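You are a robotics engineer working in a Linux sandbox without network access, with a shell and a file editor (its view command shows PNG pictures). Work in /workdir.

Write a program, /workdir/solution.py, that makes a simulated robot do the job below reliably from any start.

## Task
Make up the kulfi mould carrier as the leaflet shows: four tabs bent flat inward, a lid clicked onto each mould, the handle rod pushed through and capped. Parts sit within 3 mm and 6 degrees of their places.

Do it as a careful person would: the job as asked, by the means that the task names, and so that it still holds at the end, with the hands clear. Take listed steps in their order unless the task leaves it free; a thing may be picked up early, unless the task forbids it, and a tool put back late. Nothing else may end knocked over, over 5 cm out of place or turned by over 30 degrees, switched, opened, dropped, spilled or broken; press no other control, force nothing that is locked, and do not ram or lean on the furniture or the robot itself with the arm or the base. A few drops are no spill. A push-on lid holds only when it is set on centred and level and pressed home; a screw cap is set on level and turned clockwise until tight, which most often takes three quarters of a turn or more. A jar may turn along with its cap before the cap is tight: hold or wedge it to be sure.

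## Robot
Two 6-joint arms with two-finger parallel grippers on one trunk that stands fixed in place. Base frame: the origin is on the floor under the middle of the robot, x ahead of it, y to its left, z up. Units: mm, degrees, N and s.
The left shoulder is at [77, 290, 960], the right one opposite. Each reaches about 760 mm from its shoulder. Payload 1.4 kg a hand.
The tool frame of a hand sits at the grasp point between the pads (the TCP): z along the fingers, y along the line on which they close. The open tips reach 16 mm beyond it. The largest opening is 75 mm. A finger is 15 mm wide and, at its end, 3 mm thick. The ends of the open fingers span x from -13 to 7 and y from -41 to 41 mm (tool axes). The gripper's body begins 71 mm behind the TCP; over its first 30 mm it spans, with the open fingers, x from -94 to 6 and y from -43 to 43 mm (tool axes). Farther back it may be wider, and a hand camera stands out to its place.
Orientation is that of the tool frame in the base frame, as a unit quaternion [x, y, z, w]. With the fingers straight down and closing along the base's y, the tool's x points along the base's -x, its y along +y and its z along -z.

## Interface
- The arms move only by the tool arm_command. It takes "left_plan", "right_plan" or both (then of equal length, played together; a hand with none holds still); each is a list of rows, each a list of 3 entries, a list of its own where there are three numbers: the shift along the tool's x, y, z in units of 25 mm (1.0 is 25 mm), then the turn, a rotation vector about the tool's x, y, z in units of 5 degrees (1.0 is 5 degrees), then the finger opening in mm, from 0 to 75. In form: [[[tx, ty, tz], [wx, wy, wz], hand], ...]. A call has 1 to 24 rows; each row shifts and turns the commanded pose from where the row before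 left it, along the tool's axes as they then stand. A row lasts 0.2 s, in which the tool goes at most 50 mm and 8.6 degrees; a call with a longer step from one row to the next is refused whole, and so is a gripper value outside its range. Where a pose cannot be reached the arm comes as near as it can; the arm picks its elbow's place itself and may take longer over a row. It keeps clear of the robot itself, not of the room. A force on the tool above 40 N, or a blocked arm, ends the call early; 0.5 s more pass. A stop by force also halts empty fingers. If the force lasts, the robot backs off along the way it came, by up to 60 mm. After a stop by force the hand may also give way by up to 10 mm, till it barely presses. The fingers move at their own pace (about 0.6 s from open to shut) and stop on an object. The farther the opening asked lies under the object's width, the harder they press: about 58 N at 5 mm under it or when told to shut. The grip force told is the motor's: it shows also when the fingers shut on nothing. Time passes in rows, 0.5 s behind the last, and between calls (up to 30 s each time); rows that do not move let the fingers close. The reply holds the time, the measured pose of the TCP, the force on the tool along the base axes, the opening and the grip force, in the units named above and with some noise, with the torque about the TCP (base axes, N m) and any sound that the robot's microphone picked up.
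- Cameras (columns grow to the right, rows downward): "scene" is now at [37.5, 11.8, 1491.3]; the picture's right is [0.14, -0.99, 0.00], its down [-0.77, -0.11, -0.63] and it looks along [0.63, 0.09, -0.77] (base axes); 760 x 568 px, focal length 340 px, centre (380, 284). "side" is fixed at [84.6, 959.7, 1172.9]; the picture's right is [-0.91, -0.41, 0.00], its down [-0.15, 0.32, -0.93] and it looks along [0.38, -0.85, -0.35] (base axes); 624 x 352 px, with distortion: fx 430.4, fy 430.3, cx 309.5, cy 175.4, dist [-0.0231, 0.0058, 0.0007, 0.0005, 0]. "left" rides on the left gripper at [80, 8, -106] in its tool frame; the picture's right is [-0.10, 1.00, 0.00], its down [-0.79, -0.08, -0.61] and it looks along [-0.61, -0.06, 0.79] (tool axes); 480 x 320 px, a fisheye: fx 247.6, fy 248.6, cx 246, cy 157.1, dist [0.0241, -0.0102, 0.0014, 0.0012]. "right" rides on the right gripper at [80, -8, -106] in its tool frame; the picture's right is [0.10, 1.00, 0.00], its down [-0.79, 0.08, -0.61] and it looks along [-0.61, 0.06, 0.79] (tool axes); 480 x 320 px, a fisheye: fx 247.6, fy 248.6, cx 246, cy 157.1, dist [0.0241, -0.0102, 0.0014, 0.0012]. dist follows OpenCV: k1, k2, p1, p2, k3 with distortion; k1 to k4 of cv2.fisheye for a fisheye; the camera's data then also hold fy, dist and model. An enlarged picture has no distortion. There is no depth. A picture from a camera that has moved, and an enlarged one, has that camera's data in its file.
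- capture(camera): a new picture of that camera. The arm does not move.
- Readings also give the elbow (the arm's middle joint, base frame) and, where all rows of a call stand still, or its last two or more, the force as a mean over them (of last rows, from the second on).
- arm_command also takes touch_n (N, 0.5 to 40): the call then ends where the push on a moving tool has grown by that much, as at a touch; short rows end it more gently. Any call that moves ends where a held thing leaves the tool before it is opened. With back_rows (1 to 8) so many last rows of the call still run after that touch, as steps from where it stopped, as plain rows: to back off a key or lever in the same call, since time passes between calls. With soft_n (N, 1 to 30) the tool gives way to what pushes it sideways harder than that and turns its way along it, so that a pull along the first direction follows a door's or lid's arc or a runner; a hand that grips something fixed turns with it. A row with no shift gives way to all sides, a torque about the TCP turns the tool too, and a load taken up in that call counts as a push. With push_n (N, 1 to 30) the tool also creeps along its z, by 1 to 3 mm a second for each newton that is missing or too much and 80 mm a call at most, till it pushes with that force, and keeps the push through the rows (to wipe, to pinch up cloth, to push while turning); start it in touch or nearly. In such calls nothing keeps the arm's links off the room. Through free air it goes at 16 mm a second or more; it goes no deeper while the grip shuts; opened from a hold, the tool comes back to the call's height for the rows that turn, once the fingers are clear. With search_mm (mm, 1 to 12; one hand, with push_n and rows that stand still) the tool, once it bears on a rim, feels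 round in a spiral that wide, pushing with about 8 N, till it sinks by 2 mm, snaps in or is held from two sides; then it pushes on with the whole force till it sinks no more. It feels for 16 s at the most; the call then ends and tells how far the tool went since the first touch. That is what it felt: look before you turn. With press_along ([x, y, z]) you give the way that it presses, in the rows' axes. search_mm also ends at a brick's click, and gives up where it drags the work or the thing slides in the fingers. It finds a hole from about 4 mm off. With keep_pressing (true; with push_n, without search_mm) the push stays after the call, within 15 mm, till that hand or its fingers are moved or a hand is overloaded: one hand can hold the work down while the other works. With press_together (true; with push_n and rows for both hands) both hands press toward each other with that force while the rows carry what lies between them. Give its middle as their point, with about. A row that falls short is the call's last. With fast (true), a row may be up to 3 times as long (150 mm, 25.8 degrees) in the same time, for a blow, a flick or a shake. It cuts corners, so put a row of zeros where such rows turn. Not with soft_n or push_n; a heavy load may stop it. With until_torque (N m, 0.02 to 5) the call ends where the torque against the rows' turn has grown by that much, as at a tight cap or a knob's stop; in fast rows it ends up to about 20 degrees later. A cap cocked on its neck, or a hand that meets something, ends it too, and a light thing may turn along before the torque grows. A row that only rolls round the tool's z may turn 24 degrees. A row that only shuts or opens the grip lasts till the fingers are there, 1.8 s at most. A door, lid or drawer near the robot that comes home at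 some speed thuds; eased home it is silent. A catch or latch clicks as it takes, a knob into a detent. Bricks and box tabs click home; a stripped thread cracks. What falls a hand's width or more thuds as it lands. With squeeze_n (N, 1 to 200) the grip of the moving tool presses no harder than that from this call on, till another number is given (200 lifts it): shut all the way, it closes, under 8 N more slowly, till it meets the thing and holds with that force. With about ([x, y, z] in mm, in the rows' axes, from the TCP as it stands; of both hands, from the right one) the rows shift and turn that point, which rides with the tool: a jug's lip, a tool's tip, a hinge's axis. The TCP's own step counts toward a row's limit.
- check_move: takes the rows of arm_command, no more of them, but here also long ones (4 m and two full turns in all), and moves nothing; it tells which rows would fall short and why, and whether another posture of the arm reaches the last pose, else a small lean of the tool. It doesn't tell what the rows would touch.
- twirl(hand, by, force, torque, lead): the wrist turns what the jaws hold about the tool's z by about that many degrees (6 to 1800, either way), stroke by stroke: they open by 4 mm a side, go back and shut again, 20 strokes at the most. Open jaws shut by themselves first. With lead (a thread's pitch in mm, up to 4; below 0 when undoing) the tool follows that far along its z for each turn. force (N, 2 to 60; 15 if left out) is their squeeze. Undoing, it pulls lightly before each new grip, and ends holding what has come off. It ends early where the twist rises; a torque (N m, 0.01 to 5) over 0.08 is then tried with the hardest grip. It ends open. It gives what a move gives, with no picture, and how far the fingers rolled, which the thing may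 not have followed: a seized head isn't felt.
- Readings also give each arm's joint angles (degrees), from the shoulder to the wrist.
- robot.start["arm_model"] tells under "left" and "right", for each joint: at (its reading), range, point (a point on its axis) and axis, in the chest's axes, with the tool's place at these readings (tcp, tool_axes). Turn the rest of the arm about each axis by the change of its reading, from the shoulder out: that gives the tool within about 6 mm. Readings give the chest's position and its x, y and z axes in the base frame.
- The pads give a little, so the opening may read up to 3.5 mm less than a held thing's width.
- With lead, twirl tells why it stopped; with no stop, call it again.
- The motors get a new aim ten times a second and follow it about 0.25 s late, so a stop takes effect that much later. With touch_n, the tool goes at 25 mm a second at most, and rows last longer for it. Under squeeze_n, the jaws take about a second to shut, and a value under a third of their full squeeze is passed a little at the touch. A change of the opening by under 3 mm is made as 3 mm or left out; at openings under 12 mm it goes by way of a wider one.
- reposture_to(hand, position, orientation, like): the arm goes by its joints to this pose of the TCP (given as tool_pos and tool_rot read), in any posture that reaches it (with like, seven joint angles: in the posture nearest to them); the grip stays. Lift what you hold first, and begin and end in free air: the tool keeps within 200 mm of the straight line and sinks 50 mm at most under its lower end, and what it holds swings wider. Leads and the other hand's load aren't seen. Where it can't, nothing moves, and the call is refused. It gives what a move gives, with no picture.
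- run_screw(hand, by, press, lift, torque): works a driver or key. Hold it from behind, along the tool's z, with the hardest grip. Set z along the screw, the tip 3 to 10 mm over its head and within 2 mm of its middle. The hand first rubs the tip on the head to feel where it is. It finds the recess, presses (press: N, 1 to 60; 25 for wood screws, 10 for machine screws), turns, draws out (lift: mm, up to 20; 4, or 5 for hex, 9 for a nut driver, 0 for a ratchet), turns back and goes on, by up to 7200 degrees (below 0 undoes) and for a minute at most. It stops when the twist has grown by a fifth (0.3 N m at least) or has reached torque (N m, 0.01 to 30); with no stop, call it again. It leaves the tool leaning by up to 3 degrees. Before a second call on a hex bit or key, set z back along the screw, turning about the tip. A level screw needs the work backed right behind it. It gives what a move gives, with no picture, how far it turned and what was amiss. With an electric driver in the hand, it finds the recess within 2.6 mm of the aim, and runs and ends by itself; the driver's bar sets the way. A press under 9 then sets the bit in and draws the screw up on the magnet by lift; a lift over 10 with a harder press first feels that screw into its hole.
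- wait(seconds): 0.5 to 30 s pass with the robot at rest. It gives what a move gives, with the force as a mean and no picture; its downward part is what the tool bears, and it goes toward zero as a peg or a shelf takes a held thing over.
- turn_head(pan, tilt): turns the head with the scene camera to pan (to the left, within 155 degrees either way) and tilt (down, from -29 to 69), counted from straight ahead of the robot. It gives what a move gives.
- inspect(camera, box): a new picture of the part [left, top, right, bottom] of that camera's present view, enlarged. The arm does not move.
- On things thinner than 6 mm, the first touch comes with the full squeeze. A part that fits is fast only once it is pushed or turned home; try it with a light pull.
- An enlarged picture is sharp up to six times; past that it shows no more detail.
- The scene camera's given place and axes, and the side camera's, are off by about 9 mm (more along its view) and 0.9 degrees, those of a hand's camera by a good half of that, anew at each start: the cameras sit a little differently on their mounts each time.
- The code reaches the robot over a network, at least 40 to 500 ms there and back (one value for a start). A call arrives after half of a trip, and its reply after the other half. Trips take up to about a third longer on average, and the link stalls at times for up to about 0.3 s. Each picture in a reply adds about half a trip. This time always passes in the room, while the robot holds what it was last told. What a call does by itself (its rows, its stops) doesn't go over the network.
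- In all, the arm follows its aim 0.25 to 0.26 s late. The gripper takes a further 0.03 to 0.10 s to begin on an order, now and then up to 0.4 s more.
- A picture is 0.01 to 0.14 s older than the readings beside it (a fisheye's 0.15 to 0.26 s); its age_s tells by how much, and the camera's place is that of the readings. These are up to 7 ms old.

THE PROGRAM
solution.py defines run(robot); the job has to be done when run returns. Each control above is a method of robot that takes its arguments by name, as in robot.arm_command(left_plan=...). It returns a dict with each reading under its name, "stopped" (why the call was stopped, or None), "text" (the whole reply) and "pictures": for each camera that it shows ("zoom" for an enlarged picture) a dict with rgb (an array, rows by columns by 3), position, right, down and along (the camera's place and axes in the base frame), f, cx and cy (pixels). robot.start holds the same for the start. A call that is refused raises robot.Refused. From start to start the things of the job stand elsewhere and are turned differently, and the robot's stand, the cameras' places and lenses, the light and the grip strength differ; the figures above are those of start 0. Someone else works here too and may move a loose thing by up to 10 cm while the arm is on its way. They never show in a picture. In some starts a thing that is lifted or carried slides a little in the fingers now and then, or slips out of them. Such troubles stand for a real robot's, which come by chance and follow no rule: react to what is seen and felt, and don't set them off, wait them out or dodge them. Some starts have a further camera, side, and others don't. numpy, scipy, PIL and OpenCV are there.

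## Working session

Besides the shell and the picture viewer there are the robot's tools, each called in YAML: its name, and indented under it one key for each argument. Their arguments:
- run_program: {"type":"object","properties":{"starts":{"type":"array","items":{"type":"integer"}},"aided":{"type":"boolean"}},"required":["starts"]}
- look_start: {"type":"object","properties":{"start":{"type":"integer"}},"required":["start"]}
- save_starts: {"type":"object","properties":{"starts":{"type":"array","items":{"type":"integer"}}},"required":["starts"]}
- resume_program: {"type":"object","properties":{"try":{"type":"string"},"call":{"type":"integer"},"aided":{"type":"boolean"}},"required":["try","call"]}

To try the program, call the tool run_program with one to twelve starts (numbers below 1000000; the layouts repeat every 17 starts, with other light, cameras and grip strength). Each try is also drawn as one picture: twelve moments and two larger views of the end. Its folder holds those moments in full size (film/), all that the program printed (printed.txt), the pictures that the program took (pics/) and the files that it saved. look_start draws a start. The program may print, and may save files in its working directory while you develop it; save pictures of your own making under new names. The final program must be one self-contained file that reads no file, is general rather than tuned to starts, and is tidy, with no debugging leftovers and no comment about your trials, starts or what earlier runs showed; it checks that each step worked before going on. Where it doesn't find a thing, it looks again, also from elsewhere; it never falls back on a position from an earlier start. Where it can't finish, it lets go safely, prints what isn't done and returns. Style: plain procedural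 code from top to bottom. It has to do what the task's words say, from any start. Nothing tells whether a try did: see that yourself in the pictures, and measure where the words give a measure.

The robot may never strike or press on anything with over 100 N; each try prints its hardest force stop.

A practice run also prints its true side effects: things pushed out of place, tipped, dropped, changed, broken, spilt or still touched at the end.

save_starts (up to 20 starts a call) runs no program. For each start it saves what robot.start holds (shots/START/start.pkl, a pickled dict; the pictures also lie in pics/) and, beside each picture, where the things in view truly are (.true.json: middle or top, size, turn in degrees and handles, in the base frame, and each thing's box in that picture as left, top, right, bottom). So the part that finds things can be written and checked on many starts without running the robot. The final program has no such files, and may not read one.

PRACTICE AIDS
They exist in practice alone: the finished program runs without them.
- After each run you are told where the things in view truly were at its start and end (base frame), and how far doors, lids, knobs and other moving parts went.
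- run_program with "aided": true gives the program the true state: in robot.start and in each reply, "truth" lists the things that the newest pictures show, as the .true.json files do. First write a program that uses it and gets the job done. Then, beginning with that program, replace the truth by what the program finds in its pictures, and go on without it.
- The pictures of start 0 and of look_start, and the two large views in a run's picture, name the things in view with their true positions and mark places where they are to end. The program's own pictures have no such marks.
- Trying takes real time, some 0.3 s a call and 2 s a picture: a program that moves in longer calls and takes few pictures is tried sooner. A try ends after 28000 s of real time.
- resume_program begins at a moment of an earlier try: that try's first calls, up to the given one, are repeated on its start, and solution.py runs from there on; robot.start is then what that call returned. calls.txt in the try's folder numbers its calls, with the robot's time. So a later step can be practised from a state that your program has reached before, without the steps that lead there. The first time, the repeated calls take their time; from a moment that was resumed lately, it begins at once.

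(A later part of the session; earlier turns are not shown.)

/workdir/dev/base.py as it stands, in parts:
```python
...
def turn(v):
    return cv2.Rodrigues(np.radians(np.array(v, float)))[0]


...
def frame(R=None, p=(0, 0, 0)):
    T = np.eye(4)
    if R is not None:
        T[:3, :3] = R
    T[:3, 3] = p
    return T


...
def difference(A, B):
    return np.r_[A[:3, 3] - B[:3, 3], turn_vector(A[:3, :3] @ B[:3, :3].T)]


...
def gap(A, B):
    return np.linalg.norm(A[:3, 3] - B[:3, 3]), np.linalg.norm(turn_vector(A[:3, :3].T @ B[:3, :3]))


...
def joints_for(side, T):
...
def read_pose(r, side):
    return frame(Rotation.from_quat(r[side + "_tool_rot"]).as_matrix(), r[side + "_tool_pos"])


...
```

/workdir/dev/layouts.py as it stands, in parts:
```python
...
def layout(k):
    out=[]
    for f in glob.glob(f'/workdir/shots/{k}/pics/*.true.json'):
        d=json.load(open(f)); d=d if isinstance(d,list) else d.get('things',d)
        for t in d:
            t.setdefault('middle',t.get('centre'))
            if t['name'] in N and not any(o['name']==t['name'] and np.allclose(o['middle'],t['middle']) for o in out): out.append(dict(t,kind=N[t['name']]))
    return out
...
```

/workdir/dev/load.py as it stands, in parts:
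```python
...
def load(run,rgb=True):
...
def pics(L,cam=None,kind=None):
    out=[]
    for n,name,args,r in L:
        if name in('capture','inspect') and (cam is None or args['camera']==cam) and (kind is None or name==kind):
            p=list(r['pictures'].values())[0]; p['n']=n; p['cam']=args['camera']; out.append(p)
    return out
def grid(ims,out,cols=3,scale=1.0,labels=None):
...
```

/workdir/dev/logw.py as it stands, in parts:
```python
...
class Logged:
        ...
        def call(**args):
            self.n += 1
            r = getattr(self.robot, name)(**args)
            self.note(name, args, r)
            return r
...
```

```bash
cd /workdir/dev; cut -c1-200 ../runs/022_start0/notes.txt; python - <<'E'
from load import *
L=load('022_start0');P=[p for p in pics(L) if p['rgb'].shape[0]!=320][1:]
grid([p['rgb'] for p in P],'a.png',2,0.85,[p['n'] for p in P])
E
```

```text
[1] head | plate 0.88/181 [ 2.06  2.39 -0.27 -0.11  0.01  0.54]
[1] plan left 7.193475117601779 [ 0.17  0.   -0.98]
[3] look l 0.79/159 [ 0.13 -0.62  0.67 -0.16 -0.07  0.06] | lid 0.72/54 [-1.27  0.78 -0.   -0.    0.   -0.  ]
[12] load lid 0.93 [ 0.39  0.27  0.04 -0.14 -0.73 -0.  ]
[12] look l 0.95/157 [ 0.31  0.42  0.42  0.13 -0.1   0.03] | plate 0.90/133 [ 0.45  0.58 -0.05 -0.02  0.   -0.25]
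[14] load lid 0.89 [ 0.24  0.16 -0.4  -0.06 -0.56 -0.  ]
[14] look l 0.98/143 [-0.29  0.12  0.34  0.07 -0.03 -0.05] | plate 0.88/136 [-0.19  0.02 -0.05 -0.01  0.01 -0.04]
[22] enter True [ 0.37  0.03  7.8  -0.02 -0.22  0.04]
[23] press 1 [ 0.57 -0.62 -0.43 -0.34 -0.45 -0.31] [-1.4 -0.4  0.4]
[24] press 4 [ 0.22 -0.19 -1.06 -0.15 -0.25 -0.24] [-2.5  1.   3.6]
[25] press 8 [ 0.35 -0.79 -1.68 -0.31 -0.05 -0.25] [ 1.4 -1.4  7.8]
[26] press 14 [-0.12 -0.99 -2.27 -0.42 -0.01 -0.33] [-1.3  0.4 12.1]
[27] TEXT heard: snap
[27] press 20 [ 0.06 -1.27 -4.28 -0.35  0.46 -0.31] [-0.1 -0.2 18.5]
[28] press 26 [-0.86 -0.7  -5.49 -0.3   0.3  -0.28] [-0.5  0.3 24.2]
[29] press 32 [ -3.25  -0.01 -10.27  -0.02   1.28  -0.15] [-0.6 -0.5 27.6]
[34] plan right 5.6796009393951685 [ 0.62  0.   -0.79]
[37] look r 0.86/256 [ 0.41 -0.09  0.59  0.03 -0.04 -0.02] | lid 0.59/54 [-0.17  0.1  -0.    0.   -0.    0.  ]
[45] load lid 0.98 [-0.26  0.13 -0.03 -0.23 -0.17 -0.  ]
[45] look r 0.62/145 [-0.15 -0.53 -1.13 -0.18  0.02  0.06] | plate 0.83/81 [-1.26  0.62  0.06  0.01  0.   -0.22]
[47] load lid 0.96 [ 0.43  0.06 -0.28 -0.03 -0.74 -0.  ]
[47] look r 0.56/122 [-0.18 -0.26 -1.43 -0.2   0.05  0.06] | plate 0.84/73 [-1.03  0.34  0.07  0.01  0.   -0.13]
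[52] enter True [ 0.21  1.26  6.89  0.24 -0.33  0.05]
[53] press 1 [ 0.02  0.67 -0.32 -0.42  0.1   0.01] [1.  1.  2.1]
[54] press 4 [-0.87  0.76 -1.74 -0.41  0.37  0.15] [-1.  -1.4  4.7]
[55] press 8 [-0.67  0.02 -3.12 -0.53  0.29 -0.06] [0.3 0.3 9.1]
[56] press 14 [-2.27 -2.48 -5.86 -0.92  0.5   0.04] [-1.4 -1.6 14.9]
[57] TEXT heard: snap
[57] TEXT stopped in row 11 (right hand): the arm was blocked; the commanded pose is now the measured one
[57] press 20 [ 1.25  2.37 -1.88  0.4  -0.32 -0.33] [0.9 0.4 2. ]
[59] TEXT stopped in row 18 (right hand): the arm was blocked; the commanded pose is now the measured one
[59] press 26 [-2.49 -1.29 -1.95  0.16 -0.19 -0.06] [-2.1 -4.7  0.1]
[60] TEXT stopped in row 24 (right hand): the arm was blocked; the commanded pose is now the measured one
[60] press 32 [-2.93 -2.97  0.74  0.52 -0.71 -0.02] [-1.  -0.3 -0.7]
[67] CHECKPOINT lids2 810.10_190.7_199.3
```

View /workdir/dev/a.png

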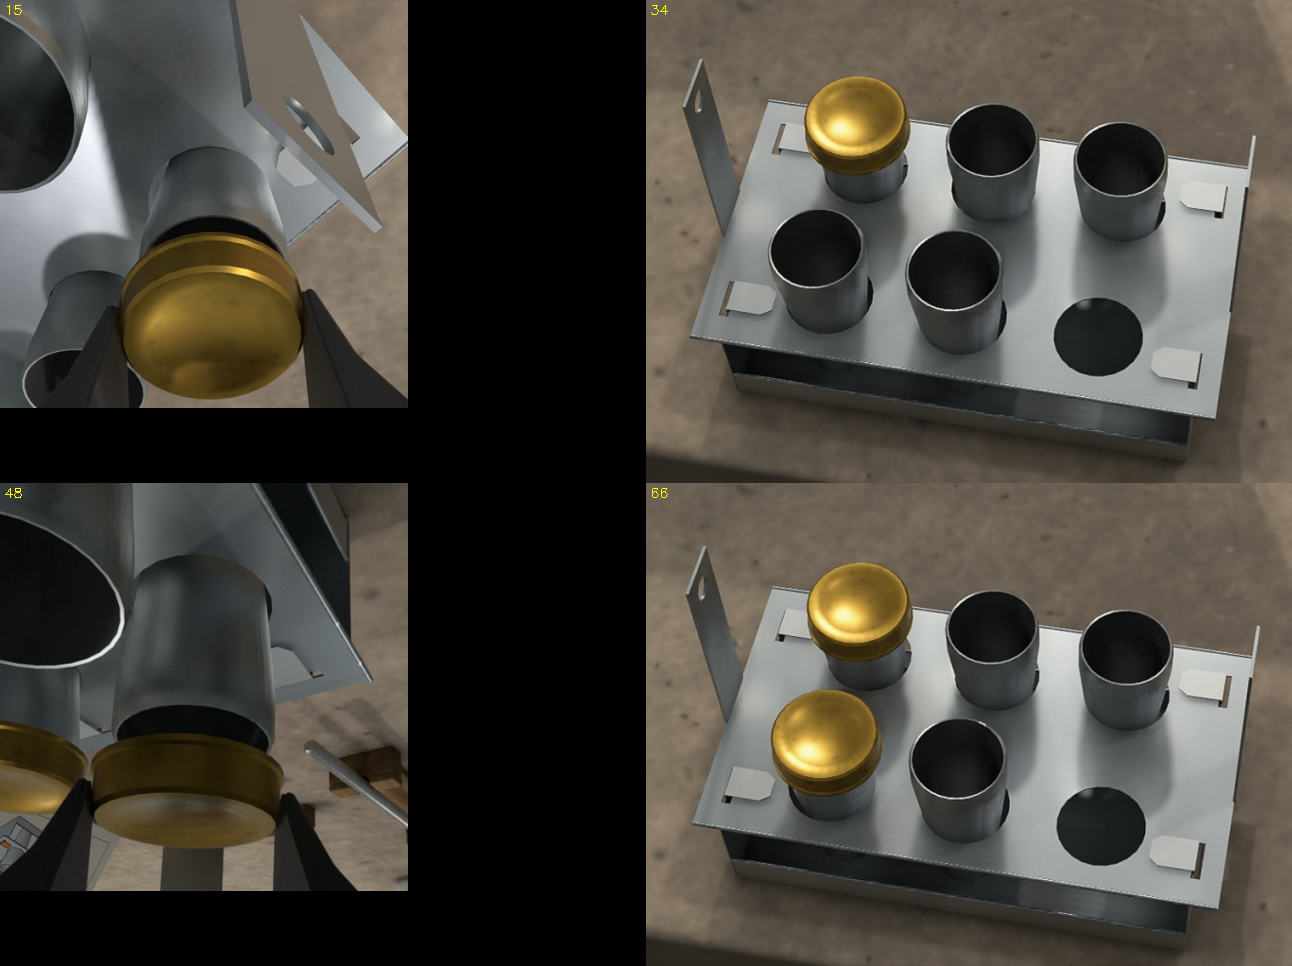

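```bash
cd /workdir/dev
cat > t25.py <<'E'
from lib import *
L=load('022_start0',False);w=pickle.load(open(glob.glob('/workdir/runs/020_start0/ck_mou*')[0],'rb'))
for s,ns in (('left',(26,27,28,29)),('right',(55,56,57,58,59,60))):
    aim=w['arms'][s]['aim']
    for n,name,a,r in L:
        if name=='arm_command' and s+'_plan' in a:
            A=[]
            for t,w_,g in a[s+'_plan']:
                aim=aim@frame(turn(np.array(w_)*5),np.array(t)*25);A.append(aim)
            if n in ns:
                k=int(r['stopped'].split('row ')[1].split()[0])-1 if r['stopped'] and 'row ' in r['stopped'] else (int(r['text'].split('stopped in row ')[1].split()[0])-1 if r['stopped'] else -1)
                P=read_pose(r,s);print(s,n,len(A),k,difference(A[k],P),np.array(gap(A[k],P)),joints_for(s,A[k])-joints_for(s,P))
            if r['stopped']: aim=read_pose(r,s)
E
python t25.py
```

```text
left 26 5 -1 [-17.88   6.12 -34.68   1.2    5.77   0.03] [39.5   5.89] [-0.3   4.1   1.87 -0.08 -0.53 -0.23]
left 27 5 -1 [-27.14   8.46 -47.27   1.52   7.75   0.05] [55.16  7.89] [-0.34  5.16  3.45 -0.74 -0.8  -0.26]
left 28 5 -1 [-35.87   9.97 -60.15   1.85  10.34   0.06] [70.74 10.51] [-0.37  7.14  3.71 -0.4  -1.23 -0.28]
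left 29 5 -1 [-43.84  10.84 -68.68   1.93  11.79  -0.12] [82.2  11.94] [-0.29  8.06  4.79 -0.97 -1.55 -0.42]
right 55 8 -1 [-21.31 -34.39 -50.13  -8.93   5.47  -0.  ] [64.42 10.47] [-0.02  2.34  3.45  4.67  0.3  -0.21]
right 56 11 -1 [-38.33 -59.16 -81.2  -15.38   9.78   0.03] [107.53  18.22] [ 0.03  5.04  4.14  9.03  0.3  -0.16]
right 57 11 10 [ -61.15  -93.47 -114.09  -23.49   15.16    0.44] [159.66  27.96] [ 0.01  7.52  5.92 14.5   0.12 -0.53]
right 58 24 -1 [-40.04 -63.02 -76.37 -16.51  10.93  -0.28] [106.8  19.8] [-0.14  5.26  2.44 12.1   0.06  0.13]
right 59 18 17 [ -78.45 -120.12 -137.34  -30.07   19.55    0.31] [198.61  35.87] [-0.01 11.1   5.51 19.25  0.17 -0.41]
right 60 24 23 [-49.27 -73.8  -80.29 -18.8   12.52   0.16] [119.67  22.58] [ 0.    4.44  4.02 14.12 -0.12 -0.11]
```

```bash
cd /workdir/dev
cat layouts.py | head -30; python - <<'E'
from lib import *
import json
for k in range(17):
    T={}
    for f in glob.glob(f'/workdir/shots/{k}/pics/*.true.json'):
        d=json.load(open(f));d=d if isinstance(d,list) else d.get('things',d)
        for t in d: T[t['name']]=t
    print(k,*[(n,np.round(T[n]['middle']).astype(int).tolist()[:2],T[n].get('turn')) for n in ('handle rod','rod cap') if n in T])
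E
```

```text
from lib import *
import json
N={'carrier pan':'pan','hole plate':'plate','kulfi mould':'mould','handle rod':'rod','mould lid':'lid','rod cap':'cap'}
def layout(k):
    out=[]
    for f in glob.glob(f'/workdir/shots/{k}/pics/*.true.json'):
        d=json.load(open(f)); d=d if isinstance(d,list) else d.get('things',d)
        for t in d:
            t.setdefault('middle',t.get('centre'))
            if t['name'] in N and not any(o['name']==t['name'] and np.allclose(o['middle'],t['middle']) for o in out): out.append(dict(t,kind=N[t['name']]))
    return out
if __name__=='__main__':
    ims=[]
    for k in range(17):
        im=np.full((200,480,3),255,np.uint8)
        px=lambda x,y:(int((760-y)*0.4),int((780-x)*0.4))
        for x in (400,500,600,700): cv2.line(im,px(x,760),px(x,-440),(225,225,225))
        for y in range(-400,701,100): cv2.line(im,px(280,y),px(780,y),(225,225,225) if y else (160,160,160))
        for t in layout(k):
            x,y=t['middle'][:2];a=t['yaw']
            if t['kind'] in('pan','plate','rod'):
                h={'pan':(101,61),'plate':(112,62),'rod':(6,127)}[t['kind']]
                P=apply(upright(x,y,0,a),[(i*h[0],j*h[1],0) for i,j in((1,1),(1,-1),(-1,-1),(-1,1))])
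                cv2.polylines(im,[np.array([px(*p[:2]) for p in P])],True,(0,0,0) if t['kind']=='pan' else (0,0,255))
            else: cv2.circle(im,px(x,y),{'mould':8,'lid':9,'cap':4}[t['kind']],{'mould':(90,90,90),'lid':(230,170,0),'cap':(255,0,0)}[t['kind']],-1)
        cv2.rectangle(im,px(440-62,80-112),px(440+62,80+112),(0,200,0))
        cv2.putText(im,str(k),(4,16),0,0.6,(0,0,0),1);cv2.rectangle(im,(0,0),(479,199),(0,0,0));ims.append(im)
    grid(ims,'a.png',3)Traceback (most recent call last):
  File "<stdin>", line 8, in <module>
KeyError: 'middle'
```

```bash
cd /workdir/dev; python - <<'E'
from layouts import *
for k in range(17):
    print(k,*[(t['kind'],np.round(t['middle']).astype(int).tolist()[:2],t['yaw']) for t in layout(k) if t['kind'] in('rod','cap')])
E
python layouts.py
```

```text
0 ('rod', [407, 461], -173.0) ('cap', [611, 218], 0.0)
1 ('rod', [343, 455], -169.0) ('cap', [450, 332], 33.0)
2 ('rod', [414, 539], 178.0) ('cap', [480, 538], 12.0)
3 ('rod', [432, 458], 174.0) ('cap', [356, 529], -49.0)
4 ('rod', [404, 321], -177.0) ('cap', [388, 79], 145.0)
5 ('rod', [384, 495], -172.0) ('cap', [602, 301], 22.0)
6 ('rod', [432, 429], 161.0) ('cap', [463, 38], 178.0)
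7 ('rod', [439, 469], -176.0) ('cap', [564, 326], -40.0)
8 ('rod', [409, 522], 178.0) ('cap', [413, 215], -26.0)
9 ('rod', [416, 495], 171.0) ('cap', [433, 273], 55.0)
10 ('rod', [414, 507], -179.0) ('cap', [359, 373], -179.0)
11 ('rod', [444, 437], -173.0) ('cap', [410, 258], -117.0)
12 ('rod', [392, 436], -169.0) ('cap', [381, 180], -54.0)
13 ('rod', [416, 464], 180.0) ('cap', [352, 522], -102.0)
14 ('rod', [373, 397], -168.0) ('cap', [361, 640], 67.0)
15 ('rod', [420, 566], 177.0) ('cap', [391, 238], -5.0)
16 ('rod', [438, 363], 171.0) ('cap', [362, 337], 128.0)
```

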